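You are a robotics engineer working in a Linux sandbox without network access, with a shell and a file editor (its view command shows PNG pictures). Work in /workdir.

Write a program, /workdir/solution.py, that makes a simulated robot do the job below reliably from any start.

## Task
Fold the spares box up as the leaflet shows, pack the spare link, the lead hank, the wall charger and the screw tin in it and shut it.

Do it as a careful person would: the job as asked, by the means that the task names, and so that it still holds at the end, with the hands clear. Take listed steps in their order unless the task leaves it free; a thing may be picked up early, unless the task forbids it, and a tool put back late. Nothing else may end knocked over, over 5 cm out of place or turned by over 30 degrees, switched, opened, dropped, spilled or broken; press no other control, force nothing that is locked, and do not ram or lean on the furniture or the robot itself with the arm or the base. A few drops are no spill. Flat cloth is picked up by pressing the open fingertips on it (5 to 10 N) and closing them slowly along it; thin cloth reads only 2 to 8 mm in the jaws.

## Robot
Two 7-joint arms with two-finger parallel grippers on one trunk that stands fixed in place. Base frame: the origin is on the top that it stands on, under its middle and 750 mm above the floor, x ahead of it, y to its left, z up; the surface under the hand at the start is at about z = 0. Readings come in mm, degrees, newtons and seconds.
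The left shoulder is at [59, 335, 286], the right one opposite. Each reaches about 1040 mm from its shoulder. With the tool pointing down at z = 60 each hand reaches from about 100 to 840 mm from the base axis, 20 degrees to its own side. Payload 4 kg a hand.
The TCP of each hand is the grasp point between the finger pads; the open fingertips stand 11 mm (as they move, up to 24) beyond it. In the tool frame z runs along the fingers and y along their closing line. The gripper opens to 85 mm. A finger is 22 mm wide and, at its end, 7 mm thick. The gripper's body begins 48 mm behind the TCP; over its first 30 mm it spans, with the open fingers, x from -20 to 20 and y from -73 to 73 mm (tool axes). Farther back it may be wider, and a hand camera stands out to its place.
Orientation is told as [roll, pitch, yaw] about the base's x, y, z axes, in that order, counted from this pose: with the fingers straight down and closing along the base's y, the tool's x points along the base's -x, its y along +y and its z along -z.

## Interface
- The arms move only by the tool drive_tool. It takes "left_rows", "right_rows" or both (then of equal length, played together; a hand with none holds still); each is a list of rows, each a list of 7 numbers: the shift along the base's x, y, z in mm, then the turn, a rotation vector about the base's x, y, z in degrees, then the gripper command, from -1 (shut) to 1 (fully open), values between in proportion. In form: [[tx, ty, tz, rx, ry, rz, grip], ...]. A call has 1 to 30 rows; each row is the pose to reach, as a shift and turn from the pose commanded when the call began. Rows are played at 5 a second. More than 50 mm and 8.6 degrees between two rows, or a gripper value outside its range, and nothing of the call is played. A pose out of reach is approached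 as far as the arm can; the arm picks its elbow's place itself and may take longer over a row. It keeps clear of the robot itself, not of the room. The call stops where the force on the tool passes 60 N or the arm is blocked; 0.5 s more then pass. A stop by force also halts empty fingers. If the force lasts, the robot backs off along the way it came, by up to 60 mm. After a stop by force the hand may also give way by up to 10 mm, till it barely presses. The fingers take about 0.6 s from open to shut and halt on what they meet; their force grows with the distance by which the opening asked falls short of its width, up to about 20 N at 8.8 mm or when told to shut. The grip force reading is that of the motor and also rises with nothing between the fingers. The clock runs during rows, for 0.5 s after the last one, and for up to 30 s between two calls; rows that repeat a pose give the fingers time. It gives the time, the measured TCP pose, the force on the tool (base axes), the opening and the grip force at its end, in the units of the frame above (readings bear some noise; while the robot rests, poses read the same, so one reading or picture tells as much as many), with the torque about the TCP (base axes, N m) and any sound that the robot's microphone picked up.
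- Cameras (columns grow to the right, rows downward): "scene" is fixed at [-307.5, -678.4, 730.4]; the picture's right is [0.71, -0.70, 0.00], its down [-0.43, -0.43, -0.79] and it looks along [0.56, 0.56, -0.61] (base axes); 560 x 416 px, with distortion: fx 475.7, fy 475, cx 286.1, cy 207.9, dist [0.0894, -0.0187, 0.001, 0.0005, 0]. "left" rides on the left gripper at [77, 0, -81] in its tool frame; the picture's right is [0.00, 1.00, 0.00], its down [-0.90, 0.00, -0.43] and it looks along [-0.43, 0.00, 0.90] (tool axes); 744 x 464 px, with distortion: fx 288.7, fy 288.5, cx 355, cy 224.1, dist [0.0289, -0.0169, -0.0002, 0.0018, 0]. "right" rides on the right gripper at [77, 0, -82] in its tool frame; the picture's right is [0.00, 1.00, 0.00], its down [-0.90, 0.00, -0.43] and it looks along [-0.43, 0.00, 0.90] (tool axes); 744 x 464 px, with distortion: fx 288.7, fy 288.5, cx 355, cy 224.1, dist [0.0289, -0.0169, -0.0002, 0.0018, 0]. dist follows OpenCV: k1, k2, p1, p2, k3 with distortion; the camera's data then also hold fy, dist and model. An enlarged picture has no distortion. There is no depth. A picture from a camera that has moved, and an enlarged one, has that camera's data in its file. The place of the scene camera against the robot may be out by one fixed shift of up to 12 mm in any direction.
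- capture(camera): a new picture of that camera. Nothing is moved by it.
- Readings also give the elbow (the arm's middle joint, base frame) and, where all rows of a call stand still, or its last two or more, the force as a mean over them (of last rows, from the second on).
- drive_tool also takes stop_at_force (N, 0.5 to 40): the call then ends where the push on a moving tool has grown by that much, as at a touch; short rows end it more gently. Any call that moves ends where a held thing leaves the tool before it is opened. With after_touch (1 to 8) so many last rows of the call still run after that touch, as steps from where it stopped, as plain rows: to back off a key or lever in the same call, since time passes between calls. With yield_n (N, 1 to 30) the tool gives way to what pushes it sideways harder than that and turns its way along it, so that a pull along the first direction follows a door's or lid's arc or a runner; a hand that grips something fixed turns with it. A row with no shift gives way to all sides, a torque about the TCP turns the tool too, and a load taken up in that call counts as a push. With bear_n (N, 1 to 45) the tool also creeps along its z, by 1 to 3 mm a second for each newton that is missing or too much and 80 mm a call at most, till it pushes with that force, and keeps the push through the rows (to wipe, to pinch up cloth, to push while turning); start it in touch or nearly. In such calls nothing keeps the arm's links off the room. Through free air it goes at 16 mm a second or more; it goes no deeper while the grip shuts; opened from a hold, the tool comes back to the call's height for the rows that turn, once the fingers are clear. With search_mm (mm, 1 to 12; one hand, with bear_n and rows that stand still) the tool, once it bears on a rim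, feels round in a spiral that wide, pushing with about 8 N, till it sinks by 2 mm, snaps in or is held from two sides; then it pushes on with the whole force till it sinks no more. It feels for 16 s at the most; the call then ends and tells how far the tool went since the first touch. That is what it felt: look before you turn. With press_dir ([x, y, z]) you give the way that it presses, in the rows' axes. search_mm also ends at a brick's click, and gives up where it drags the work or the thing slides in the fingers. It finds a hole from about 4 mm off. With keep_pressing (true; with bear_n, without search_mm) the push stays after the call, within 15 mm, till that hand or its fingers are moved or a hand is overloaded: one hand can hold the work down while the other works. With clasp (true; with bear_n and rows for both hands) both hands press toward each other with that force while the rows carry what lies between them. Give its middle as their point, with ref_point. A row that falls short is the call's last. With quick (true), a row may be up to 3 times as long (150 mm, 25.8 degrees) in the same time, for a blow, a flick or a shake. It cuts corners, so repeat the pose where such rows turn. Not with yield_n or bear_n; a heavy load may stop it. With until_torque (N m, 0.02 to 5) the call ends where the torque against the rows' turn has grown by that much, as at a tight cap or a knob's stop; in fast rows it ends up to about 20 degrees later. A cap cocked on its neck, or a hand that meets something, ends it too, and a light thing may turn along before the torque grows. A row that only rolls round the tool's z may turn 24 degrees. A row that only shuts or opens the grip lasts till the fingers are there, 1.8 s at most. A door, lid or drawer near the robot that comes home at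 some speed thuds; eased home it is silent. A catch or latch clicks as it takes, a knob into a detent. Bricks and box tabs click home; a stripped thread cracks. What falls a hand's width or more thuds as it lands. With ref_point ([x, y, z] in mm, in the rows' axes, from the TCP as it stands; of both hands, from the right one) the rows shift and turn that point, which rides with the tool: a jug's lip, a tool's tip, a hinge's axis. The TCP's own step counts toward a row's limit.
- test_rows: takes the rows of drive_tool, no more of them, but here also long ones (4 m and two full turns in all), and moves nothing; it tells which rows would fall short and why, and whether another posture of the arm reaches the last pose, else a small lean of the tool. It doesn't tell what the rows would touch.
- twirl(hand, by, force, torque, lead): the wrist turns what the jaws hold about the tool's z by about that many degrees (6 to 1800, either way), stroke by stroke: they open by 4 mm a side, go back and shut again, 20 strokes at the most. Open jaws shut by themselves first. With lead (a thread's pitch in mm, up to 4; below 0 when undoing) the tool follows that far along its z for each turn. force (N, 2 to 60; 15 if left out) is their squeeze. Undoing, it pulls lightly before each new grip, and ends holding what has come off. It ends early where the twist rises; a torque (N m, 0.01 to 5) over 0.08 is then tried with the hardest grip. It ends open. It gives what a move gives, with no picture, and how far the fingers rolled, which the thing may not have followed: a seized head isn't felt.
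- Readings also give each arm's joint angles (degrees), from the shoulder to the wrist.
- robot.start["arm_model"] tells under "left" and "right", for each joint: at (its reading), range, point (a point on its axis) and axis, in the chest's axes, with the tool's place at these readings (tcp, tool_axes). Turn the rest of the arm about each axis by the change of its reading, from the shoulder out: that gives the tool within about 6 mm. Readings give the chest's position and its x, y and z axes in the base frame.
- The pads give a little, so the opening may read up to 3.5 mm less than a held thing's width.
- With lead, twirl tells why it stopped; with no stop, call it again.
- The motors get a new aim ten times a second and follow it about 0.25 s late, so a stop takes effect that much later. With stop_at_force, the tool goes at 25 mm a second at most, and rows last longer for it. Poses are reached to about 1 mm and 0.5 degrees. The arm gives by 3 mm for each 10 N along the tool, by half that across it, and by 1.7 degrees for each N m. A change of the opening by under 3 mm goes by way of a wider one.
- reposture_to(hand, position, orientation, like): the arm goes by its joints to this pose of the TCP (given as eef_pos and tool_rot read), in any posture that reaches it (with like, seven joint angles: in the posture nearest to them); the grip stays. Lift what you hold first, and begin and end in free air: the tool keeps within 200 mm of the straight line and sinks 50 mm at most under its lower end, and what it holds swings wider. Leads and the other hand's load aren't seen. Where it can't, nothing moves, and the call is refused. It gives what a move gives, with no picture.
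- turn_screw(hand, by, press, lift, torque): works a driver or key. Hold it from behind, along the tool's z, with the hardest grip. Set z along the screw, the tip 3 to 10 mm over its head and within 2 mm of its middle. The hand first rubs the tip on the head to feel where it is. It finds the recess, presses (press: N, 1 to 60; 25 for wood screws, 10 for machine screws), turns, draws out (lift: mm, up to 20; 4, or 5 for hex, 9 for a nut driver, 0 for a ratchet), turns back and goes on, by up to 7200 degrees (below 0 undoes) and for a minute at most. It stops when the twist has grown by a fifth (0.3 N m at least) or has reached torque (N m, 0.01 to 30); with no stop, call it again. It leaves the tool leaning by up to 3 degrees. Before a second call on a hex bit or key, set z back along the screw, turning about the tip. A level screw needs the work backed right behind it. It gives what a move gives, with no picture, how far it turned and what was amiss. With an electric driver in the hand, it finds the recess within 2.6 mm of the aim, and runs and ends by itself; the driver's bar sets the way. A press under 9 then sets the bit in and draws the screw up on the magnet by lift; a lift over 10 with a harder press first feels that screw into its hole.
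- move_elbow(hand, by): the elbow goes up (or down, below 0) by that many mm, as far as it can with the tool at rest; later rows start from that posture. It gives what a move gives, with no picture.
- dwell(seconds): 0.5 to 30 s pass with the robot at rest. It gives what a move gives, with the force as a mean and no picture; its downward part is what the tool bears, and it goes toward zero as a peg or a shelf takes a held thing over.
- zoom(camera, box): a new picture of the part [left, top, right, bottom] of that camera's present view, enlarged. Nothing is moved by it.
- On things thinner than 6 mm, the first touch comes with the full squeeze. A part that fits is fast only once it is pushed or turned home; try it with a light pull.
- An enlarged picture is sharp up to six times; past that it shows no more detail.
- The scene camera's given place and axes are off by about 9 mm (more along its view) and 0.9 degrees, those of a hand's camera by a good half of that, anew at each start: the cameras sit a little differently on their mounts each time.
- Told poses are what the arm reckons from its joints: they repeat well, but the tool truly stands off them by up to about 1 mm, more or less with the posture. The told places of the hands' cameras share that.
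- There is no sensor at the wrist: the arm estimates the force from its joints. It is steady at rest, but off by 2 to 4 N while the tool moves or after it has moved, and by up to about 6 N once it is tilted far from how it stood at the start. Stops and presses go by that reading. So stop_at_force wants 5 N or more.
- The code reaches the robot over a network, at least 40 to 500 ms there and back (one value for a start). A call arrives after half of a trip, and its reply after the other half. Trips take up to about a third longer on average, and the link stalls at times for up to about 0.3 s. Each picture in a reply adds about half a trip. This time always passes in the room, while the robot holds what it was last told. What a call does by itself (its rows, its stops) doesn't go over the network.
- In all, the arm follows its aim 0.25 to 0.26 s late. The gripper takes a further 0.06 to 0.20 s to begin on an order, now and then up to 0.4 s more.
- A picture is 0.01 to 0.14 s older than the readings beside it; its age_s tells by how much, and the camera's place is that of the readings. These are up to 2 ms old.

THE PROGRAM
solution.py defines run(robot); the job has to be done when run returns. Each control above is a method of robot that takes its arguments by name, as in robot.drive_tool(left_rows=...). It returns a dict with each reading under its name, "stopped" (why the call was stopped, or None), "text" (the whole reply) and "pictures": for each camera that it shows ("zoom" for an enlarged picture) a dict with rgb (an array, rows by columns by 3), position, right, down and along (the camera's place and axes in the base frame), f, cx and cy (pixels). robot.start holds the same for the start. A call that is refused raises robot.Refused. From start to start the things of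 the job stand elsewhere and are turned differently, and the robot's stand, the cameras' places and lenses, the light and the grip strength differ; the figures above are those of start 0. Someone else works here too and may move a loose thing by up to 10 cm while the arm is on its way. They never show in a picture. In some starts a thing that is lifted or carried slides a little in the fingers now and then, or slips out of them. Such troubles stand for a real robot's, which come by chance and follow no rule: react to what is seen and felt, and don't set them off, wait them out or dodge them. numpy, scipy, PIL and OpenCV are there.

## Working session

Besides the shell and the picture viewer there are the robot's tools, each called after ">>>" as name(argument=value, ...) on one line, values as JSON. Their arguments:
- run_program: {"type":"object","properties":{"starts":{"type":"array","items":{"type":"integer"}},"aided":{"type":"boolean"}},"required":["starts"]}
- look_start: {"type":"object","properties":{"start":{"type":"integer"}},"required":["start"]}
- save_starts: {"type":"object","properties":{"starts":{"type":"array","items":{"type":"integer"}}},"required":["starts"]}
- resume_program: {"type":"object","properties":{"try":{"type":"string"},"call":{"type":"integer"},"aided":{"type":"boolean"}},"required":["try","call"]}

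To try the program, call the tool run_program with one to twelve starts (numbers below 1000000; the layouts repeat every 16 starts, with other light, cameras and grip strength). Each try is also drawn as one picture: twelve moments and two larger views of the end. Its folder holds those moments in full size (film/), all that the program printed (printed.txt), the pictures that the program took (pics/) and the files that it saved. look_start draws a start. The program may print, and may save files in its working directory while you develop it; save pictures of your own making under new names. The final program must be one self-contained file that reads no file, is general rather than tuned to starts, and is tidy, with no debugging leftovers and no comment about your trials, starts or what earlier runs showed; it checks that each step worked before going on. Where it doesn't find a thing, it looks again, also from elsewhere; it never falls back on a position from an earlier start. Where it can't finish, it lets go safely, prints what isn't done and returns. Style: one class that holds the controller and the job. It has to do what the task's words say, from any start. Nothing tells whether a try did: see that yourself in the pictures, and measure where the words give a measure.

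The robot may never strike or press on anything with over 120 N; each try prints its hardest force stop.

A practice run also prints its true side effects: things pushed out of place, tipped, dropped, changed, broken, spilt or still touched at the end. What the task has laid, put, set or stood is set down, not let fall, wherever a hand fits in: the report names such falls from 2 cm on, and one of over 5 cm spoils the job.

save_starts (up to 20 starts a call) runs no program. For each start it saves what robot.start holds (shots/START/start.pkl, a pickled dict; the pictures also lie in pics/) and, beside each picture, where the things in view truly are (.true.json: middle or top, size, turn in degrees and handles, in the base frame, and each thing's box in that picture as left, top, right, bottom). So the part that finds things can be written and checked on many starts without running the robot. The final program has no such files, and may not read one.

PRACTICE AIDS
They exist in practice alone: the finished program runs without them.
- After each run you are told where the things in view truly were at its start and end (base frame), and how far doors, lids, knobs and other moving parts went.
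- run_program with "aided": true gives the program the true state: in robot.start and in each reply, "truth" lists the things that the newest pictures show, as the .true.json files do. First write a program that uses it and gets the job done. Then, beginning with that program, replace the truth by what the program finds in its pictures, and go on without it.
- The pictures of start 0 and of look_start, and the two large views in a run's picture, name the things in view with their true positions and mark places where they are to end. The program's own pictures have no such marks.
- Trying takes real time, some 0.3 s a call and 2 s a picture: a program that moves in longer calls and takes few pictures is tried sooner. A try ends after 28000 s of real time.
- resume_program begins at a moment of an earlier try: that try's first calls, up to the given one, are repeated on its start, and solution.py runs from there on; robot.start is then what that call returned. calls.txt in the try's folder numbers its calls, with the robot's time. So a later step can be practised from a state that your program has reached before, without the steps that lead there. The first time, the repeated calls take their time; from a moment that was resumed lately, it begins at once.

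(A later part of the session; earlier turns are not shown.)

>>> run_program(starts=[0,1,2,3,5,9,10,12], aided=true)

```text
start 0: the program ran to its end; ended at 1411 s after 531 calls; force stops 0; side effects: none; picture: runs/063_start0/film.png
truly, at the start (base frame, mm): spares box middle [169.0, -8.0, 2.0], turned -86.0 degrees; spare link middle [83.0, 185.0, 8.0], turned 21.0 degrees; spares box inside top [171.0, -8.0, 3.0], turned -86.0 degrees; lead hank middle [213.0, 215.0, 11.0], turned -23.0 degrees; wall charger middle [30.0, -215.0, 11.0], turned -66.0 degrees; box leaflet middle [352.0, -424.0, 133.0], turned -91.0 degrees; spares box right lid wing middle [344.0, -103.0, 2.0], turned to 0.0 degrees (shut 90.0, open 0.0); spares box left lid wing middle [331.0, 109.0, 2.0], turned to 0.0 degrees (shut 90.0, open 0.0); spares box right back ear middle [261.0, -118.0, 2.0], turned to 0.0 degrees (shut 90.0, open 0.0); spares box lid flap middle [411.0, 7.0, 2.0], turned to 0.0 degrees (shut 90.0, open 0.0); spares box lid middle [335.0, 3.0, 2.0], turned to -0.0 degrees (shut 90.0, open 0.0); spares box left back ear middle [246.0, 113.0, 2.0], turned to 0.0 degrees (shut 90.0, open 0.0); spares box right side middle [176.0, -123.0, 2.0], turned to 0.0 degrees (shut 90.0, open 0.0); spares box back wall middle [255.0, -2.0, 2.0], turned to -0.0 degrees (shut 90.0, open 0.0); spares box left side middle [162.0, 107.0, 2.0], turned to 0.0 degrees (shut 90.0, open 0.0); spares box right front ear middle [90.0, -129.0, 2.0], turned to 0.0 degrees (shut 90.0, open 0.0)
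truly, at the end (base frame, mm): spares box middle [150.0, 26.0, 2.0], turned -87.0 degrees; spare link middle [186.0, 3.0, 11.0], turned 93.0 degrees; spares box inside top [152.0, 27.0, 3.0], turned -87.0 degrees; lead hank middle [148.0, 79.0, 14.0], turned 3.0 degrees; wall charger middle [140.0, -27.0, 14.0], turned -87.0 degrees; screw tin middle [138.0, 27.0, 12.0], turned -26.0 degrees; spares box left lid wing middle [302.0, 127.0, 41.0], turned to 91.9 degrees (shut 90.0, open 0.0); spares box left back ear middle [209.0, 105.0, 21.0], turned to 90.9 degrees (shut 90.0, open 0.0); spares box left side middle [145.0, 123.0, 21.0], turned to 88.9 degrees (shut 90.0, open 0.0); spares box right lid wing middle [312.0, -56.0, 41.0], turned to 93.5 degrees (shut 90.0, open 0.0); spares box right side middle [156.0, -70.0, 21.0], turned to 89.0 degrees (shut 90.0, open 0.0); spares box lid flap middle [360.0, 38.0, 66.0], turned to 91.6 degrees (shut 90.0, open 0.0); spares box right back ear middle [217.0, -45.0, 21.0], turned to 90.9 degrees (shut 90.0, open 0.0); spares box lid middle [311.0, 35.0, 27.0], turned to 24.6 degrees (shut 90.0, open 0.0); spares box wall top middle [87.0, 23.0, 40.0], turned to 86.4 degrees (shut 90.0, open 0.0); spares box right front ear middle [91.0, -50.0, 21.0], turned to 89.5 degrees (shut 90.0, open 0.0)
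truly, parts that move: spares box right lid wing turns from 90 (shut) to 0 (open) degrees: 0 at the start, 0 to 172 on the way, 93.5 at the end; spares box left lid wing turns from 90 (shut) to 0 (open) degrees: 0 at the start, 0 to 172 on the way, 91.9 at the end; spares box right back ear turns from 90 (shut) to 0 (open) degrees: 0 at the start, -77.6 to 172 on the way, 90.9 at the end; spares box lid flap turns from 90 (shut) to 0 (open) degrees: 0 at the start, 0 to 172 on the way, 91.6 at the end; spares box lid turns from 90 (shut) to 0 (open) degrees: -0 at the start, -0.3 to 50.3 on the way, 24.6 at the end; spares box left back ear turns from 90 (shut) to 0 (open) degrees: 0 at the start, -77.2 to 172 on the way, 90.9 at the end; spares box right side turns from 90 (shut) to 0 (open) degrees: 0 at the start, 0 to 160.5 on the way, 89 at the end; spares box back wall turns from 90 (shut) to 0 (open) degrees: -0 at the start, -0.8 to 0.4 on the way, 0 at the end

start 1: the program ran to its end; ended at 804 s after 359 calls; force stops 0; side effects: none; picture: runs/063_start1/film.png
truly, at the start (base frame, mm): spares box middle [194.0, 44.0, 2.0], turned -90.0 degrees; spare link middle [9.0, 217.0, 8.0], turned 17.0 degrees; spares box inside top [196.0, 44.0, 3.0], turned -90.0 degrees; lead hank middle [254.0, 259.0, 11.0], turned 26.0 degrees; wall charger middle [68.0, -147.0, 11.0], turned -50.0 degrees; screw tin middle [149.0, -161.0, 9.0], turned -74.0 degrees; spares box right lid wing middle [363.0, -63.0, 2.0], turned to 0.0 degrees (shut 90.0, open 0.0); spares box lid middle [361.0, 43.0, 2.0], turned to -0.0 degrees (shut 90.0, open 0.0); spares box lid flap middle [437.0, 43.0, 2.0], turned to 0.0 degrees (shut 90.0, open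 0.0); spares box right back ear middle [279.0, -71.0, 2.0], turned to 0.0 degrees (shut 90.0, open 0.0); spares box back wall middle [280.0, 44.0, 2.0], turned to -0.0 degrees (shut 90.0, open 0.0); spares box left lid wing middle [364.0, 149.0, 2.0], turned to 0.0 degrees (shut 90.0, open 0.0); spares box right side middle [194.0, -71.0, 2.0], turned to 0.0 degrees (shut 90.0, open 0.0); spares box left back ear middle [280.0, 159.0, 2.0], turned to 0.0 degrees (shut 90.0, open 0.0); box leaflet middle [340.0, -305.0, 133.0], turned -92.0 degrees; spares box left side middle [195.0, 160.0, 2.0], turned to 0.0 degrees (shut 90.0, open 0.0)
truly, at the end (base frame, mm): spares box middle [223.0, 52.0, 2.0], turned -89.0 degrees; spare link middle [9.0, 217.0, 8.0], turned 17.0 degrees; spares box inside top [225.0, 52.0, 3.0], turned -89.0 degrees; lead hank middle [254.0, 259.0, 11.0], turned 26.0 degrees; wall charger middle [68.0, -147.0, 11.0], turned -50.0 degrees; screw tin middle [149.0, -161.0, 9.0], turned -74.0 degrees; box leaflet middle [340.0, -305.0, 133.0], turned -92.0 degrees; spares box left side middle [222.0, 151.0, 20.0], turned to 81.0 degrees (shut 90.0, open 0.0); spares box left front ear middle [155.0, 128.0, 24.0], turned to 79.6 degrees (shut 90.0, open 0.0); spares box inner wall middle [146.0, 51.0, 48.0], turned to 80.0 degrees (shut 90.0, open 0.0); spares box left back ear middle [286.0, 130.0, 24.0], turned to 89.2 degrees (shut 90.0, open 0.0); spares box wall top middle [132.0, 51.0, 34.0], turned to 14.9 degrees (shut 90.0, open 0.0); spares box right side middle [224.0, -47.0, 21.0], turned to 82.9 degrees (shut 90.0, open 0.0); spares box front wall middle [145.0, 51.0, 17.0], turned to 51.3 degrees (shut 90.0, open 0.0); spares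 box right front ear middle [157.0, -25.0, 23.0], turned to 81.1 degrees (shut 90.0, open 0.0); spares box right back ear middle [288.0, -25.0, 23.0], turned to 87.6 degrees (shut 90.0, open 0.0)
truly, parts that move: spares box right lid wing turns from 90 (shut) to 0 (open) degrees: 0 at the start, 0 to 0 on the way, 0 at the end; spares box lid turns from 90 (shut) to 0 (open) degrees: -0 at the start, -0.2 to 0.1 on the way, -0 at the end; spares box lid flap turns from 90 (shut) to 0 (open) degrees: 0 at the start, 0 to 0 on the way, 0 at the end; spares box right back ear turns from 90 (shut) to 0 (open) degrees: 0 at the start, -78.4 to 171.6 on the way, 87.6 at the end; spares box back wall turns from 90 (shut) to 0 (open) degrees: -0 at the start, -0.1 to 0.4 on the way, -0 at the end; spares box left lid wing turns from 90 (shut) to 0 (open) degrees: 0 at the start, 0 to 0.1 on the way, 0.1 at the end; spares box right side turns from 90 (shut) to 0 (open) degrees: 0 at the start, -0.1 to 160.7 on the way, 82.9 at the end; spares box left back ear turns from 90 (shut) to 0 (open) degrees: 0 at the start, -74.9 to 172 on the way, 89.2 at the end

start 2: the program ran to its end; ended at 1472 s after 565 calls; force stops 0; side effects: none; picture: runs/063_start2/film.png
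truly, at the start (base frame, mm): spares box middle [161.0, -3.0, 2.0], turned 91.0 degrees; spare link middle [208.0, -195.0, 8.0], turned 178.0 degrees; spares box inside top [159.0, -3.0, 3.0], turned 91.0 degrees; lead hank middle [42.0, -208.0, 11.0], turned 150.0 degrees; wall charger middle [270.0, 207.0, 11.0], turned 126.0 degrees; screw tin middle [88.0, 246.0, 9.0], turned 84.0 degrees; spares box right front ear middle [246.0, 113.0, 2.0], turned to 0.0 degrees (shut 90.0, open 0.0); spares box left front ear middle [249.0, -117.0, 2.0], turned to 0.0 degrees (shut 90.0, open 0.0); spares box inner wall middle [291.0, -1.0, 2.0], turned to 0.0 degrees (shut 90.0, open 0.0); spares box wall top middle [269.0, -2.0, 2.0], turned to -0.0 degrees (shut 90.0, open 0.0); spares box right side middle [159.0, 113.0, 2.0], turned to 0.0 degrees (shut 90.0, open 0.0); spares box front wall middle [247.0, -2.0, 2.0], turned to -0.0 degrees (shut 90.0, open 0.0); spares box left side middle [162.0, -119.0, 2.0], turned to 0.0 degrees (shut 90.0, open 0.0)
truly, at the end (base frame, mm): spares box middle [172.0, 35.0, 2.0], turned -90.0 degrees; spare link middle [207.0, 22.0, 11.0], turned 90.0 degrees; spares box inside top [174.0, 35.0, 3.0], turned -90.0 degrees; lead hank middle [174.0, 91.0, 14.0], turned 5.0 degrees; wall charger middle [159.0, -16.0, 14.0], turned 90.0 degrees; screw tin middle [159.0, 38.0, 12.0], turned -151.0 degrees; spares box left lid wing middle [326.0, 127.0, 45.0], turned to 90.8 degrees (shut 90.0, open 0.0); spares box left side middle [172.0, 132.0, 21.0], turned to 89.2 degrees (shut 90.0, open 0.0); spares box left back ear middle [236.0, 110.0, 21.0], turned to 89.2 degrees (shut 90.0, open 0.0); spares box right lid wing middle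 [326.0, -57.0, 45.0], turned to 90.8 degrees (shut 90.0, open 0.0); spares box right side middle [172.0, -61.0, 21.0], turned to 89.7 degrees (shut 90.0, open 0.0); spares box lid flap middle [377.0, 35.0, 74.0], turned to 90.7 degrees (shut 90.0, open 0.0); spares box wall top middle [108.0, 35.0, 40.0], turned to 85.9 degrees (shut 90.0, open 0.0); spares box right back ear middle [236.0, -40.0, 20.0], turned to 88.8 degrees (shut 90.0, open 0.0); spares box lid middle [331.0, 35.0, 32.0], turned to 29.2 degrees (shut 90.0, open 0.0); spares box inner wall middle [112.0, 35.0, 21.0], turned to 93.0 degrees (shut 90.0, open 0.0)
truly, parts that move: spares box right front ear turns from 90 (shut) to 0 (open) degrees: 0 at the start, -78.6 to 138.4 on the way, 89.5 at the end; spares box left front ear turns from 90 (shut) to 0 (open) degrees: 0 at the start, -78.3 to 141.3 on the way, 89.5 at the end; spares box inner wall turns from 90 (shut) to 0 (open) degrees: 0 at the start, 0 to 150.1 on the way, 93 at the end; spares box wall top turns from 90 (shut) to 0 (open) degrees: -0 at the start, -0 to 88.1 on the way, 85.9 at the end; spares box right side turns from 90 (shut) to 0 (open) degrees: 0 at the start, 0 to 160.8 on the way, 89.7 at the end; spares box front wall turns from 90 (shut) to 0 (open) degrees: -0 at the start, -0.4 to 90.8 on the way, 89.2 at the end; spares box left side turns from 90 (shut) to 0 (open) degrees: 0 at the start, 0 to 160.7 on the way, 89.2 at the end; spares box right back ear turns from 90 (shut) to 0 (open) degrees: 0 at the start, -78.5 to 172 on the way, 88.8 at the end

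start 3: the program ran to its end; ended at 191 s after 91 calls; force stops 0; side effects: none; picture: runs/063_start3/film.png
truly, at the start (base frame, mm): spares box middle [166.0, -21.0, 2.0], turned 86.0 degrees; spare link middle [236.0, -241.0, 8.0], turned 164.0 degrees; spares box inside top [165.0, -21.0, 3.0], turned 86.0 degrees; lead hank middle [43.0, -215.0, 11.0], turned 146.0 degrees; wall charger middle [152.0, 163.0, 11.0], turned 111.0 degrees; screw tin middle [73.0, 227.0, 9.0], turned 84.0 degrees; spares box right front ear middle [262.0, 87.0, 2.0], turned to 0.0 degrees (shut 90.0, open 0.0); spares box inner wall middle [296.0, -31.0, 2.0], turned to 0.0 degrees (shut 90.0, open 0.0); spares box wall top middle [274.0, -30.0, 2.0], turned to -0.0 degrees (shut 90.0, open 0.0); spares box front wall middle [252.0, -28.0, 2.0], turned to -0.0 degrees (shut 90.0, open 0.0); spares box right side middle [175.0, 94.0, 2.0], turned to 0.0 degrees (shut 90.0, open 0.0); spares box left front ear middle [244.0, -143.0, 2.0], turned to 0.0 degrees (shut 90.0, open 0.0); spares box right back ear middle [91.0, 100.0, 2.0], turned to 0.0 degrees (shut 90.0, open 0.0); spares box left side middle [157.0, -136.0, 2.0], turned to 0.0 degrees (shut 90.0, open 0.0); spares box back wall middle [81.0, -14.0, 2.0], turned to -0.0 degrees (shut 90.0, open 0.0)
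truly, at the end (base frame, mm): spares box middle [222.0, 18.0, 2.0], turned 90.0 degrees; spare link middle [236.0, -241.0, 8.0], turned 164.0 degrees; spares box inside top [220.0, 18.0, 3.0], turned 90.0 degrees; lead hank middle [43.0, -215.0, 11.0], turned 146.0 degrees; wall charger middle [200.0, 240.0, 11.0], turned 90.0 degrees; screw tin middle [73.0, 227.0, 9.0], turned 84.0 degrees; spares box right side middle [222.0, 117.0, 21.0], turned to 83.6 degrees (shut 90.0, open 0.0); spares box right back ear middle [142.0, 130.0, 19.0], turned to -37.5 degrees (shut 90.0, open 0.0); spares box right front ear middle [304.0, 131.0, 19.0], turned to -37.5 degrees (shut 90.0, open 0.0); spares box left side middle [222.0, -97.0, 2.0], turned to 0.2 degrees (shut 90.0, open 0.0); spares box left back ear middle [137.0, -97.0, 2.0], turned to 0.2 degrees (shut 90.0, open 0.0); spares box left front ear middle [309.0, -97.0, 2.0], turned to 0.0 degrees (shut 90.0, open 0.0); spares box right lid wing middle [53.0, 125.0, 2.0], turned to -0.0 degrees (shut 90.0, open 0.0); spares box back wall middle [136.0, 18.0, 2.0], turned to -0.0 degrees (shut 90.0, open 0.0); spares box left lid wing middle [53.0, -87.0, 2.0], turned to 0.0 degrees (shut 90.0, open 0.0); spares box front wall middle [308.0, 18.0, 2.0], turned to 0.0 degrees (shut 90.0, open 0.0)
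truly, parts that move: spares box right front ear turns from 90 (shut) to 0 (open) degrees: 0 at the start, -78.6 to 0 on the way, -37.5 at the end; spares box inner wall turns from 90 (shut) to 0 (open) degrees: 0 at the start, 0 to 0 on the way, -0 at the end; spares box wall top turns from 90 (shut) to 0 (open) degrees: -0 at the start, -0 to -0 on the way, -0 at the end; spares box front wall turns from 90 (shut) to 0 (open) degrees: -0 at the start, -0 to -0 on the way, 0 at the end; spares box right side turns from 90 (shut) to 0 (open) degrees: 0 at the start, 0 to 160.8 on the way, 83.6 at the end; spares box left front ear turns from 90 (shut) to 0 (open) degrees: 0 at the start, 0 to 0 on the way, 0 at the end; spares box right back ear turns from 90 (shut) to 0 (open) degrees: 0 at the start, -78.5 to 0.2 on the way, -37.5 at the end; spares box left side turns from 90 (shut) to 0 (open) degrees: 0 at the start, 0 to 0.2 on the way, 0.2 at the end

start 5: the program ran to its end; ended at 840 s after 344 calls; force stops 0; side effects: none; picture: runs/063_start5/film.png
truly, at the start (base frame, mm): spares box middle [164.0, -36.0, 2.0], turned -86.0 degrees; spare link middle [17.0, 155.0, 8.0], turned -31.0 degrees; spares box inside top [166.0, -36.0, 3.0], turned -86.0 degrees; lead hank middle [310.0, 140.0, 11.0], turned 21.0 degrees; wall charger middle [10.0, -181.0, 11.0], turned -79.0 degrees; screw tin middle [208.0, -211.0, 9.0], turned -80.0 degrees; box leaflet middle [358.0, -374.0, 133.0], turned -88.0 degrees; spares box left lid wing middle [325.0, 81.0, 2.0], turned to 0.0 degrees (shut 90.0, open 0.0); spares box lid flap middle [406.0, -20.0, 2.0], turned to 0.0 degrees (shut 90.0, open 0.0); spares box lid middle [330.0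, -25.0, 2.0], turned to -0.0 degrees (shut 90.0, open 0.0); spares box left back ear middle [241.0, 84.0, 2.0], turned to 0.0 degrees (shut 90.0, open 0.0); spares box right lid wing middle [340.0, -131.0, 2.0], turned to 0.0 degrees (shut 90.0, open 0.0); spares box back wall middle [249.0, -30.0, 2.0], turned to -0.0 degrees (shut 90.0, open 0.0); spares box right back ear middle [257.0, -146.0, 2.0], turned to 0.0 degrees (shut 90.0, open 0.0); spares box left side middle [156.0, 79.0, 2.0], turned to 0.0 degrees (shut 90.0, open 0.0); spares box right side middle [172.0, -152.0, 2.0], turned to 0.0 degrees (shut 90.0, open 0.0)
truly, at the end (base frame, mm): spares box middle [230.0, 43.0, 2.0], turned -91.0 degrees; spare link middle [17.0, 155.0, 8.0], turned -31.0 degrees; spares box inside top [231.0, 43.0, 3.0], turned -91.0 degrees; lead hank middle [300.0, 240.0, 11.0], turned 0.0 degrees; wall charger middle [10.0, -181.0, 11.0], turned -79.0 degrees; screw tin middle [208.0, -211.0, 9.0], turned -80.0 degrees; spares box left side middle [232.0, 142.0, 21.0], turned to 83.3 degrees (shut 90.0, open 0.0); spares box left front ear middle [165.0, 121.0, 23.0], turned to 81.4 degrees (shut 90.0, open 0.0); spares box inner wall middle [152.0, 45.0, 48.0], turned to 79.4 degrees (shut 90.0, open 0.0); spares box left back ear middle [295.0, 119.0, 23.0], turned to 89.1 degrees (shut 90.0, open 0.0); spares box wall top middle [138.0, 45.0, 35.0], turned to 16.1 degrees (shut 90.0, open 0.0); spares box right side middle [227.0, -56.0, 20.0], turned to 81.1 degrees (shut 90.0, open 0.0); box leaflet middle [358.0, -374.0, 133.0], turned -88.0 degrees; spares box right front ear middle [161.0, -32.0, 24.0], turned to 79.8 degrees (shut 90.0, open 0.0); spares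 box front wall middle [151.0, 45.0, 17.0], turned to 51.4 degrees (shut 90.0, open 0.0); spares box right back ear middle [291.0, -36.0, 23.0], turned to 89.3 degrees (shut 90.0, open 0.0)
truly, parts that move: spares box left lid wing turns from 90 (shut) to 0 (open) degrees: 0 at the start, 0 to 0.1 on the way, 0.1 at the end; spares box lid flap turns from 90 (shut) to 0 (open) degrees: 0 at the start, 0 to 0 on the way, -0 at the end; spares box lid turns from 90 (shut) to 0 (open) degrees: -0 at the start, -0.2 to 0.1 on the way, 0 at the end; spares box left back ear turns from 90 (shut) to 0 (open) degrees: 0 at the start, -77.8 to 172 on the way, 89.1 at the end; spares box right lid wing turns from 90 (shut) to 0 (open) degrees: 0 at the start, 0 to 0 on the way, 0 at the end; spares box back wall turns from 90 (shut) to 0 (open) degrees: -0 at the start, -0 to 0.4 on the way, -0 at the end; spares box right back ear turns from 90 (shut) to 0 (open) degrees: 0 at the start, -73.8 to 172 on the way, 89.3 at the end; spares box left side turns from 90 (shut) to 0 (open) degrees: 0 at the start, 0 to 160.6 on the way, 83.3 at the end

start 9: the program ran to its end; ended at 903 s after 376 calls; force stops 0; side effects: none; picture: runs/063_start9/film.png
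truly, at the start (base frame, mm): spares box middle [200.0, -16.0, 2.0], turned -96.0 degrees; spare link middle [132.0, 222.0, 8.0], turned 3.0 degrees; spares box inside top [201.0, -16.0, 3.0], turned -96.0 degrees; lead hank middle [270.0, 171.0, 11.0], turned -3.0 degrees; wall charger middle [55.0, -198.0, 11.0], turned -120.0 degrees; screw tin middle [130.0, -263.0, 9.0], turned -68.0 degrees; box leaflet middle [368.0, -372.0, 133.0], turned -87.0 degrees; spares box right lid wing middle [357.0, -139.0, 2.0], turned to 0.0 degrees (shut 90.0, open 0.0); spares box left lid wing middle [379.0, 72.0, 2.0], turned to 0.0 degrees (shut 90.0, open 0.0); spares box left back ear middle [296.0, 90.0, 2.0], turned to 0.0 degrees (shut 90.0, open 0.0); spares box right back ear middle [272.0, -140.0, 2.0], turned to 0.0 degrees (shut 90.0, open 0.0); spares box lid flap middle [441.0, -41.0, 2.0], turned to 0.0 degrees (shut 90.0, open 0.0); spares box lid middle [365.0, -33.0, 2.0], turned to -0.0 degrees (shut 90.0, open 0.0); spares box back wall middle [285.0, -25.0, 2.0], turned to -0.0 degrees (shut 90.0, open 0.0); spares box left side middle [212.0, 99.0, 2.0], turned to 0.0 degrees (shut 90.0, open 0.0); spares box right side middle [188.0, -131.0, 2.0], turned to 0.0 degrees (shut 90.0, open 0.0)
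truly, at the end (base frame, mm): spares box middle [238.0, 30.0, 2.0], turned -91.0 degrees; spare link middle [132.0, 222.0, 8.0], turned 3.0 degrees; spares box inside top [240.0, 30.0, 3.0], turned -91.0 degrees; lead hank middle [325.0, 255.0, 11.0], turned 0.0 degrees; wall charger middle [55.0, -198.0, 11.0], turned -120.0 degrees; screw tin middle [130.0, -263.0, 9.0], turned -68.0 degrees; spares box left side middle [240.0, 128.0, 21.0], turned to 83.9 degrees (shut 90.0, open 0.0); spares box left front ear middle [173.0, 107.0, 23.0], turned to 81.9 degrees (shut 90.0, open 0.0); spares box inner wall middle [160.0, 31.0, 48.0], turned to 80.3 degrees (shut 90.0, open 0.0); spares box left back ear middle [303.0, 105.0, 23.0], turned to 89.3 degrees (shut 90.0, open 0.0); spares box right side middle [236.0, -70.0, 20.0], turned to 81.2 degrees (shut 90.0, open 0.0); spares box right front ear middle [169.0, -45.0, 24.0], turned to 79.7 degrees (shut 90.0, open 0.0); spares box wall top middle [146.0, 32.0, 34.0], turned to 14.0 degrees (shut 90.0, open 0.0); box leaflet middle [368.0, -372.0, 133.0], turned -87.0 degrees; spares box right back ear middle [300.0, -49.0, 23.0], turned to 89.7 degrees (shut 90.0, open 0.0); spares box front wall middle [160.0, 31.0, 16.0], turned to 51.1 degrees (shut 90.0, open 0.0)
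truly, parts that move: spares box right lid wing turns from 90 (shut) to 0 (open) degrees: 0 at the start, 0 to 0.1 on the way, 0.1 at the end; spares box left lid wing turns from 90 (shut) to 0 (open) degrees: 0 at the start, 0 to 0 on the way, 0 at the end; spares box left back ear turns from 90 (shut) to 0 (open) degrees: 0 at the start, -78.3 to 172 on the way, 89.3 at the end; spares box right back ear turns from 90 (shut) to 0 (open) degrees: 0 at the start, -71.1 to 172 on the way, 89.7 at the end; spares box lid flap turns from 90 (shut) to 0 (open) degrees: 0 at the start, 0 to 0 on the way, -0 at the end; spares box lid turns from 90 (shut) to 0 (open) degrees: -0 at the start, -0.2 to 0.1 on the way, -0 at the end; spares box back wall turns from 90 (shut) to 0 (open) degrees: -0 at the start, -0 to 0.4 on the way, -0 at the end; spares box left side turns from 90 (shut) to 0 (open) degrees: 0 at the start, 0 to 160.7 on the way, 83.9 at the end

start 10: the program ran to its end; ended at 668 s after 251 calls; force stops 0; side effects: none; picture: runs/063_start10/film.png
truly, at the start (base frame, mm): spares box middle [136.0, -2.0, 2.0], turned 92.0 degrees; spare link middle [177.0, -259.0, 8.0], turned -150.0 degrees; spares box inside top [134.0, -2.0, 3.0], turned 92.0 degrees; lead hank middle [41.0, -251.0, 11.0], turned 178.0 degrees; wall charger middle [218.0, 193.0, 11.0], turned 129.0 degrees; screw tin middle [133.0, 185.0, 9.0], turned 99.0 degrees; spares box inner wall middle [266.0, 2.0, 2.0], turned to 0.0 degrees (shut 90.0, open 0.0); spares box wall top middle [244.0, 1.0, 2.0], turned to -0.0 degrees (shut 90.0, open 0.0); spares box right front ear middle [219.0, 116.0, 2.0], turned to 0.0 degrees (shut 90.0, open 0.0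); spares box front wall middle [222.0, 0.0, 2.0], turned to -0.0 degrees (shut 90.0, open 0.0); spares box left front ear middle [226.0, -115.0, 2.0], turned to 0.0 degrees (shut 90.0, open 0.0); spares box right side middle [133.0, 113.0, 2.0], turned to 0.0 degrees (shut 90.0, open 0.0); spares box left side middle [140.0, -118.0, 2.0], turned to 0.0 degrees (shut 90.0, open 0.0)
truly, at the end (base frame, mm): spares box middle [223.0, 31.0, 2.0], turned 93.0 degrees; spare link middle [177.0, -259.0, 8.0], turned -150.0 degrees; spares box inside top [221.0, 31.0, 3.0], turned 93.0 degrees; lead hank middle [41.0, -251.0, 11.0], turned 178.0 degrees; wall charger middle [218.0, 193.0, 11.0], turned 129.0 degrees; screw tin middle [200.0, 271.0, 9.0], turned 120.0 degrees; spares box right side middle [217.0, 133.0, 20.0], turned to 73.4 degrees (shut 90.0, open 0.0); spares box right back ear middle [155.0, 108.0, 26.0], turned to 90.1 degrees (shut 90.0, open 0.0); spares box right front ear middle [290.0, 116.0, 26.0], turned to 68.2 degrees (shut 90.0, open 0.0); spares box left side middle [229.0, -71.0, 20.0], turned to 74.1 degrees (shut 90.0, open 0.0); spares box left back ear middle [164.0, -53.0, 26.0], turned to 88.7 degrees (shut 90.0, open 0.0); spares box left front ear middle [298.0, -45.0, 26.0], turned to 71.3 degrees (shut 90.0, open 0.0); spares box inner wall middle [328.0, 37.0, 28.0], turned to 10.1 degrees (shut 90.0, open 0.0); spares box right lid wing middle [49.0, 127.0, 2.0], turned to 0.0 degrees (shut 90.0, open 0.0); spares box back wall middle [137.0, 26.0, 2.0], turned to 0.1 degrees (shut 90.0, open 0.0); spares box front wall middle [309.0, 36.0, 2.0], turned to 1.2 degrees (shut 90.0, open 0.0)
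truly, parts that move: spares box inner wall turns from 90 (shut) to 0 (open) degrees: 0 at the start, 0 to 25.6 on the way, 10.1 at the end; spares box wall top turns from 90 (shut) to 0 (open) degrees: -0 at the start, -0 to 147.4 on the way, 81.1 at the end; spares box right front ear turns from 90 (shut) to 0 (open) degrees: 0 at the start, -72.9 to 133 on the way, 68.2 at the end; spares box front wall turns from 90 (shut) to 0 (open) degrees: -0 at the start, -0.4 to 4.8 on the way, 1.2 at the end; spares box left front ear turns from 90 (shut) to 0 (open) degrees: 0 at the start, -72.8 to 139.4 on the way, 71.3 at the end; spares box right side turns from 90 (shut) to 0 (open) degrees: 0 at the start, 0 to 160 on the way, 73.4 at the end; spares box left side turns from 90 (shut) to 0 (open) degrees: 0 at the start, 0 to 160 on the way, 74.1 at the end; spares box right back ear turns from 90 (shut) to 0 (open) degrees: 0 at the start, -72.8 to 172 on the way, 90.1 at the end

start 12: the program ran to its end; ended at 727 s after 316 calls; force stops 0; side effects: none; picture: runs/063_start12/film.png
truly, at the start (base frame, mm): spares box middle [139.0, -44.0, 2.0], turned -91.0 degrees; spare link middle [150.0, 220.0, 8.0], turned -2.0 degrees; spares box inside top [141.0, -44.0, 3.0], turned -91.0 degrees; lead hank middle [212.0, 143.0, 11.0], turned 4.0 degrees; wall charger middle [32.0, -234.0, 11.0], turned -65.0 degrees; screw tin middle [179.0, -256.0, 9.0], turned -93.0 degrees; box leaflet middle [350.0, -401.0, 133.0], turned -89.0 degrees; spares box left lid wing middle [310.0, 59.0, 2.0], turned to 0.0 degrees (shut 90.0, open 0.0); spares box lid flap middle [382.0, -48.0, 2.0], turned to 0.0 degrees (shut 90.0, open 0.0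); spares box lid middle [306.0, -47.0, 2.0], turned to -0.0 degrees (shut 90.0, open 0.0); spares box right lid wing middle [306.0, -153.0, 2.0], turned to 0.0 degrees (shut 90.0, open 0.0); spares box left back ear middle [226.0, 70.0, 2.0], turned to 0.0 degrees (shut 90.0, open 0.0); spares box back wall middle [225.0, -45.0, 2.0], turned to -0.0 degrees (shut 90.0, open 0.0); spares box right back ear middle [222.0, -161.0, 2.0], turned to 0.0 degrees (shut 90.0, open 0.0); spares box left side middle [141.0, 72.0, 2.0], turned to 0.0 degrees (shut 90.0, open 0.0); spares box right side middle [137.0, -160.0, 2.0], turned to 0.0 degrees (shut 90.0, open 0.0)
truly, at the end (base frame, mm): spares box middle [240.0, 38.0, 2.0], turned -92.0 degrees; spare link middle [150.0, 220.0, 8.0], turned -2.0 degrees; spares box inside top [242.0, 38.0, 3.0], turned -92.0 degrees; lead hank middle [300.0, 240.0, 11.0], turned 0.0 degrees; wall charger middle [32.0, -234.0, 11.0], turned -65.0 degrees; screw tin middle [179.0, -256.0, 9.0], turned -93.0 degrees; spares box left side middle [244.0, 137.0, 21.0], turned to 82.5 degrees (shut 90.0, open 0.0); spares box left front ear middle [176.0, 116.0, 23.0], turned to 80.9 degrees (shut 90.0, open 0.0); spares box inner wall middle [162.0, 41.0, 48.0], turned to 78.9 degrees (shut 90.0, open 0.0); spares box left back ear middle [306.0, 113.0, 23.0], turned to 89.3 degrees (shut 90.0, open 0.0); spares box right side middle [236.0, -61.0, 21.0], turned to 82.0 degrees (shut 90.0, open 0.0); spares box wall top middle [148.0, 41.0, 34.0], turned to 13.5 degrees (shut 90.0, open 0.0); spares box right front ear middle [170.0, -36.0, 23.0], turned to 80.5 degrees (shut 90.0, open 0.0); spares box front wall middle [161.0, 41.0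, 17.0], turned to 51.5 degrees (shut 90.0, open 0.0); box leaflet middle [350.0, -401.0, 133.0], turned -89.0 degrees; spares box right back ear middle [300.0, -42.0, 23.0], turned to 89.4 degrees (shut 90.0, open 0.0)
truly, parts that move: spares box left lid wing turns from 90 (shut) to 0 (open) degrees: 0 at the start, 0 to 0 on the way, 0 at the end; spares box lid flap turns from 90 (shut) to 0 (open) degrees: 0 at the start, 0 to 0 on the way, -0 at the end; spares box lid turns from 90 (shut) to 0 (open) degrees: -0 at the start, -0.2 to -0 on the way, -0 at the end; spares box right lid wing turns from 90 (shut) to 0 (open) degrees: 0 at the start, 0 to 0.1 on the way, 0 at the end; spares box left back ear turns from 90 (shut) to 0 (open) degrees: 0 at the start, -77.6 to 172 on the way, 89.3 at the end; spares box back wall turns from 90 (shut) to 0 (open) degrees: -0 at the start, -0 to 0.4 on the way, -0 at the end; spares box right back ear turns from 90 (shut) to 0 (open) degrees: 0 at the start, -77 to 172 on the way, 89.4 at the end; spares box left side turns from 90 (shut) to 0 (open) degrees: 0 at the start, 0 to 160.6 on the way, 82.5 at the end
```

```bash
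cd /workdir; for s in 0 1 2 3 5 9 10 12; do echo "#### $s"; grep -E "^==|While|GAVE|END|REFUSED|click" runs/063_start$s/log.txt | cut -c1-150 | uniq -c | sed 's/ call .*//' | tr '\n' '|' | sed 's/  */ /g' | cut -c1-1600; echo; done
```

```text
#### 0
 1 == fold the left side| 1 == fold the right side| 1 == fold the right back ear| 1 == fold the right front ear| 1 == fold the left back ear| 1 == fold the left front ear| 1 == fold the inner wall| 1 == fold the front wall| 1 While trying to fold the front wall: the inner wall has not rolled over.| 1 713 l p(-62,45,36) e(0,0,-0) F(1,2,2) w12 g0 heard: click, click >> h2=80 h3=99| 1 == fold the left lid wing| 1 == fold the right lid wing| 1 == fold the lid flap| 1 == pack the spare link| 1 == pack the lead hank| 1 == pack the wall charger| 1 == pack the screw tin| 1 == fold the lid| 1 GAVE UP could not fold the lid| 1 END calls 529 1407.7 {'front wall': 89.2, 'wall top': 86.4, 'inner wall': 92.5, 'back wall': 0.0, 'lid': 24.6, 'lid flap': 91.6, 'left side': 88.9, 'l|

#### 1
 1 == fold the right side| 1 == fold the left side| 1 == fold the left back ear| 1 == fold the left front ear| 1 == fold the right back ear| 1 == fold the right front ear| 1 == fold the inner wall| 1 == fold the front wall| 4 While trying to fold the front wall: the inner wall has not rolled over.| 1 GAVE UP could not fold the front wall| 1 END calls 357 803.8 {'front wall': 51.3, 'wall top': 14.9, 'inner wall': 80.0, 'back wall': -0.0, 'lid': -0.0, 'lid flap': 0.0, 'left side': 81.0, 'le|

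#### 2
 1 == fold the left side| 1 == fold the right side| 1 == fold the right back ear| 1 == fold the right front ear| 1 == fold the left back ear| 1 == fold the left front ear| 1 == fold the inner wall| 1 == fold the front wall| 3 While trying to fold the front wall: the inner wall has not rolled over.| 1 REFUSED reposture_to it found no way there; nothing moved| 1 781 r p(-62,56,36) e(-0,-0,4) F(1,4,7) w10 g38 heard: click, click >> | 1 == fold the left lid wing| 1 == fold the right lid wing| 1 == fold the lid flap| 1 == pack the spare link| 1 == pack the lead hank| 1 == pack the wall charger| 1 == pack the screw tin| 1 == fold the lid| 1 GAVE UP could not fold the lid| 1 END calls 563 1470.8 {'front wall': 89.2, 'wall top': 85.9, 'inner wall': 93.0, 'back wall': -0.0, 'lid': 29.2, 'lid flap': 90.7, 'left side': 89.2, '|

#### 3
 1 == fold the right side| 1 == fold the left side| 4 While trying to fold the left side: the box has moved.| 1 GAVE UP could not fold the left side| 1 END calls 89 189.8 {'front wall': 0.0, 'wall top': -0.0, 'inner wall': -0.0, 'back wall': -0.0, 'lid': 0.0, 'lid flap': -0.0, 'left side': 0.2, 'left |

#### 5
 1 == fold the left side| 1 == fold the right side| 1 == fold the right back ear| 1 == fold the right front ear| 1 == fold the left back ear| 1 == fold the left front ear| 1 == fold the inner wall| 1 == fold the front wall| 4 While trying to fold the front wall: the inner wall has not rolled over.| 1 GAVE UP could not fold the front wall| 1 END calls 342 839.3 {'front wall': 51.4, 'wall top': 16.1, 'inner wall': 79.4, 'back wall': -0.0, 'lid': 0.0, 'lid flap': -0.0, 'left side': 83.3, 'le|

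#### 9
 1 == fold the left side| 1 == fold the right side| 1 == fold the right back ear| 1 == fold the right front ear| 1 == fold the left back ear| 1 == fold the left front ear| 1 == fold the inner wall| 1 == fold the front wall| 4 While trying to fold the front wall: the inner wall has not rolled over.| 1 GAVE UP could not fold the front wall| 1 END calls 374 901.9 {'front wall': 51.1, 'wall top': 14.0, 'inner wall': 80.3, 'back wall': -0.0, 'lid': -0.0, 'lid flap': -0.0, 'left side': 83.9, 'l|

#### 10
 1 == fold the left side| 1 == fold the right side| 1 == fold the right back ear| 1 == fold the right front ear| 1 == fold the left back ear| 1 == fold the left front ear| 1 == fold the inner wall| 1 GAVE UP could not fold the inner wall| 1 END calls 249 666.8 {'front wall': 1.2, 'wall top': 81.1, 'inner wall': 10.1, 'back wall': 0.1, 'lid': -0.1, 'lid flap': -0.0, 'left side': 74.1, 'lef|

#### 12
 1 == fold the left side| 1 == fold the right side| 1 == fold the right back ear| 1 == fold the right front ear| 1 == fold the left back ear| 1 == fold the left front ear| 1 == fold the inner wall| 1 == fold the front wall| 4 While trying to fold the front wall: the inner wall has not rolled over.| 1 GAVE UP could not fold the front wall| 1 END calls 314 726.8 {'front wall': 51.5, 'wall top': 13.5, 'inner wall': 78.9, 'back wall': -0.0, 'lid': -0.0, 'lid flap': -0.0, 'left side': 82.5, 'l|
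```

```bash
cd /workdir && f(){ grep -v swing runs/063_start$1/log.txt | awk '/== fold the front wall/{p=1} /== fold the left lid/{p=0} p' | grep -E "^ *[0-9]+ [lr] p|cast|seen|While" | cut -c1-170; }; f 0 | grep -v ",1[0-9][0-9])" | head -60; echo; f 9 | grep -v ",1[0-9][0-9])" | sed -n 10,28p
```

```text
 512 l p(35,102,36) e(-0,1,0) F(1,1,1) w36 g0   >> 
 514 l p(35,96,36) e(0,-0,0) F(1,0,1) w3 g15   >> SL=90
 516 l p(35,96,36) e(0,-0,0) F(1,1,0) w3 g15   >> 
 517 l p(35,101,36) e(0,-0,-0) F(-0,1,-0) w36 g0   >> SL=85
  seen {'h3': 80.9, 'SL': 84.6, 'eLF': 80.6, 'eLB': 91.4, 'SR': 71.5, 'eRF': 67.8, 'eRB': 91.3}
 535 l p(34,-102,36) e(-1,-1,0) F(1,2,0) w36 g0   >> 
 536 l p(35,-97,37) e(0,-0,1) F(1,0,2) w3 g15   >> SR=90 box[237.8  22.   -3.2]
 538 l p(35,-96,37) e(-0,0,1) F(0,-0,2) w3 g16   >> 
 540 l p(35,-101,36) e(-0,0,-0) F(-0,1,1) w36 g0   >> SR=85
  seen {'h3': 80.9, 'SL': 84.5, 'eLF': 80.6, 'eLB': 91.4, 'SR': 85.1, 'eRF': 67.8, 'eRB': 91.3}
  cast left start [-92.3  45.   41.4 270.   -4.8   0.   60. ] hold [ 24.6  18.4  25.3 270.   16.  -16.    0. ] press [-66.6 -82.9  64.9   0.    0.   -7.    0. ] box [237.
 564 r p(24,19,28) e(-0,0,10) F(-1,-5,23) w0 g10   >> 
 565 r p(24,19,28) e(-0,0,13) F(-2,-6,33) w0 g10   >> 
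 585 l p(-93,45,41) e(-1,0,-0) F(1,0,1) w60 g0   >> 
 589 l p(-79,46,20) e(-8,1,0) F(-19,0,3) w66 g10   >> h3=84
 591 l p(-66,46,51) e(-5,1,2) F(-11,1,7) w64 g8   >> SR=77 eRF=73 h1=44 h3=86
 594 l p(-44,46,67) e(-1,1,-1) F(-2,1,-3) w62 g1   >> SL=82 SR=74 eLF=89 eRF=89 h1=89 h3=81
 596 l p(-56,45,67) e(-0,0,-0) F(-1,-0,0) w36 g2   >> 
 598 l p(-54,45,60) e(1,-0,4) F(2,4,10) w35 g2   >> eRF=92 h3=100
 600 l p(-52,45,51) e(2,-0,6) F(2,5,19) w33 g5   >> SR=79 eRF=90 h2=11 h3=112
 602 l p(-54,45,47) e(6,-0,10) F(11,9,28) w28 g17   >> SR=81 h2=18 h3=116
 603 l p(-56,45,43) e(8,-0,7) F(13,5,19) w25 g16   >> h2=26
 605 l p(-58,45,39) e(4,-0,3) F(7,3,7) w20 g17   >> SL=85 SR=85 h2=35 h3=121
While trying to fold the front wall: the inner wall has not rolled over.
 607 l p(-61,45,43) e(1,-0,-0) F(4,2,1) w35 g1   >> h2=22
 608 r p(24,17,31) e(0,-1,-1) F(1,-0,-1) w0 g16   >> 
  seen {'h1': 50.7, 'h2': 14.9, 'h3': 81.5, 'SL': 84.4, 'eLF': 82.1, 'eLB': 91.3, 'SR': 84.2, 'eRF': 82.0, 'eRB': 91.3}
  cast left start [-92.3  45.   41.4 270.   -4.8   0.   60. ] hold [ 24.6  18.4  25.3 270.   16.  -16.    0. ] press [-66.6 -82.9  64.9   0.    0.   -7.    0. ] box [234.
 654 r p(25,19,28) e(1,0,9) F(-1,-3,21) w0 g10   >> 
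 655 r p(25,19,27) e(1,0,13) F(-2,-5,33) w0 g10   >> 
 674 l p(-92,45,41) e(0,0,-0) F(-0,1,1) w60 g0   >> h1=46
 677 l p(-73,45,21) e(-1,0,1) F(-5,2,6) w62 g3   >> eRF=79 h1=42
 680 l p(-62,45,49) e(-0,0,-0) F(-1,0,-0) w61 g0   >> SR=82 eRF=81 h1=54
 682 l p(-44,45,68) e(-1,0,0) F(-1,1,-0) w61 g1   >> SL=82 eLF=89 eRF=89 h1=88
 685 l p(-56,45,69) e(-0,-0,1) F(-0,1,1) w37 g1   >> 
 686 l p(-56,46,56) e(-1,1,-0) F(-2,2,1) w32 g1   >> h2=17 h3=98
 689 l p(-52,44,46) e(2,-1,1) F(3,2,2) w31 g2   >> h2=19 h3=113
 690 l p(-55,44,42) e(6,-1,6) F(11,4,16) w26 g16   >> h2=26 h3=116
 693 l p(-57,44,38) e(7,-1,2) F(12,3,5) w21 g16   >> SL=84 SR=84 h2=36
 694 l p(-60,44,38) e(3,-1,2) F(4,1,3) w15 g16   >> h1=91 h2=42 h3=124
 707 r p(-61,-83,77) e(-0,-0,-0) F(-0,-0,1) w0 g16   >> SL=87 SR=87 h2=58 h3=121 box[234.8  26.4  -3. ]
 709 r p(-60,-82,67) e(0,1,10) F(-1,-6,28) w0 g10   >> 
 710 l p(-62,45,36) e(0,-0,0) F(1,2,2) w12 g0   >> h2=70 h3=106
 712 l p(-62,45,36) e(-0,0,4) F(-1,3,14) w9 g19   >> h3=110
 713 l p(-62,45,36) e(0,0,-0) F(1,2,2) w12 g0  heard: click, click >> h2=80 h3=99
 715 l p(-62,45,36) e(0,0,4) F(-0,3,16) w9 g20   >> 
 718 l p(-60,44,75) e(-0,-0,0) F(1,2,1) w0 g16   >> 
 720 l p(-59,44,75) e(-0,1,-0) F(1,1,0) w0 g16   >> h2=88 h3=92
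  seen {'h1': 89.2, 'h2': 86.5, 'h3': 92.4, 'SL': 88.8, 'eLF': 89.5, 'eLB': 91.2, 'SR': 88.8, 'eRF': 89.5, 'eRB': 91.2}

  seen {'h3': 79.6, 'SL': 84.2, 'eLF': 77.2, 'eLB': 89.5, 'SR': 81.8, 'eRF': 68.6, 'eRB': 89.9}
  cast left start [-92.3  45.   41.4 270.   -4.8   0.   60. ] hold [ 24.6  18.4  25.3 270.   16.  -16.    0. ] press [-66.6 -82.9  64.9   0.    0.   -7.    0. ] box [238.
 486 r p(24,18,28) e(-0,-0,10) F(-3,-3,25) w0 g30   >> 
 487 r p(24,18,28) e(-0,-0,13) F(-3,-5,32) w0 g30   >> 
 506 l p(-92,45,41) e(0,0,-0) F(1,-0,1) w60 g0   >> 
 509 l p(-79,47,20) e(-8,2,1) F(-19,1,2) w62 g9   >> h3=84 box[241.2  30.6  -1.2]
 511 l p(-68,46,51) e(-6,1,2) F(-13,0,7) w62 g8   >> SR=76 eRF=73 h1=44 h2=4 h3=87
 514 l p(-44,45,68) e(-1,0,1) F(-2,1,2) w60 g2   >> SL=80 SR=73 eLF=89 eRF=89 h1=89 h3=80
 516 l p(-56,45,68) e(0,0,0) F(-0,1,-0) w37 g1   >> 
 518 l p(-55,44,59) e(1,-1,3) F(-0,2,10) w40 g22   >> h1=84 h2=-4 h3=103
 520 l p(-52,44,54) e(1,-1,9) F(1,4,27) w40 g38   >> SR=76 h2=-1
 521 l p(-52,44,46) e(8,-1,10) F(13,6,28) w39 g34   >> SR=78 h3=110
 522 l p(-53,43,44) e(11,-2,8) F(21,7,20) w38 g31   >> h3=113
 524 l p(-53,43,42) e(9,-2,6) F(17,5,16) w38 g37   >> SR=81 h3=115
While trying to fold the front wall: the inner wall has not rolled over.
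 525 l p(-61,45,46) e(0,0,-0) F(0,0,-2) w52 g0   >> eLF=83 eRF=83 h1=64 h2=1 h3=80
 526 r p(23,17,32) e(-0,-0,-0) F(0,-1,-0) w0 g31   >> h1=61
  seen {'h1': 47.9, 'h3': 80.1, 'SL': 80.8, 'eLF': 78.3, 'eLB': 89.5, 'SR': 80.6, 'eRF': 78.1, 'eRB': 89.9}
 562 l p(35,101,36) e(-0,1,-0) F(1,-0,1) w36 g0   >> 
```

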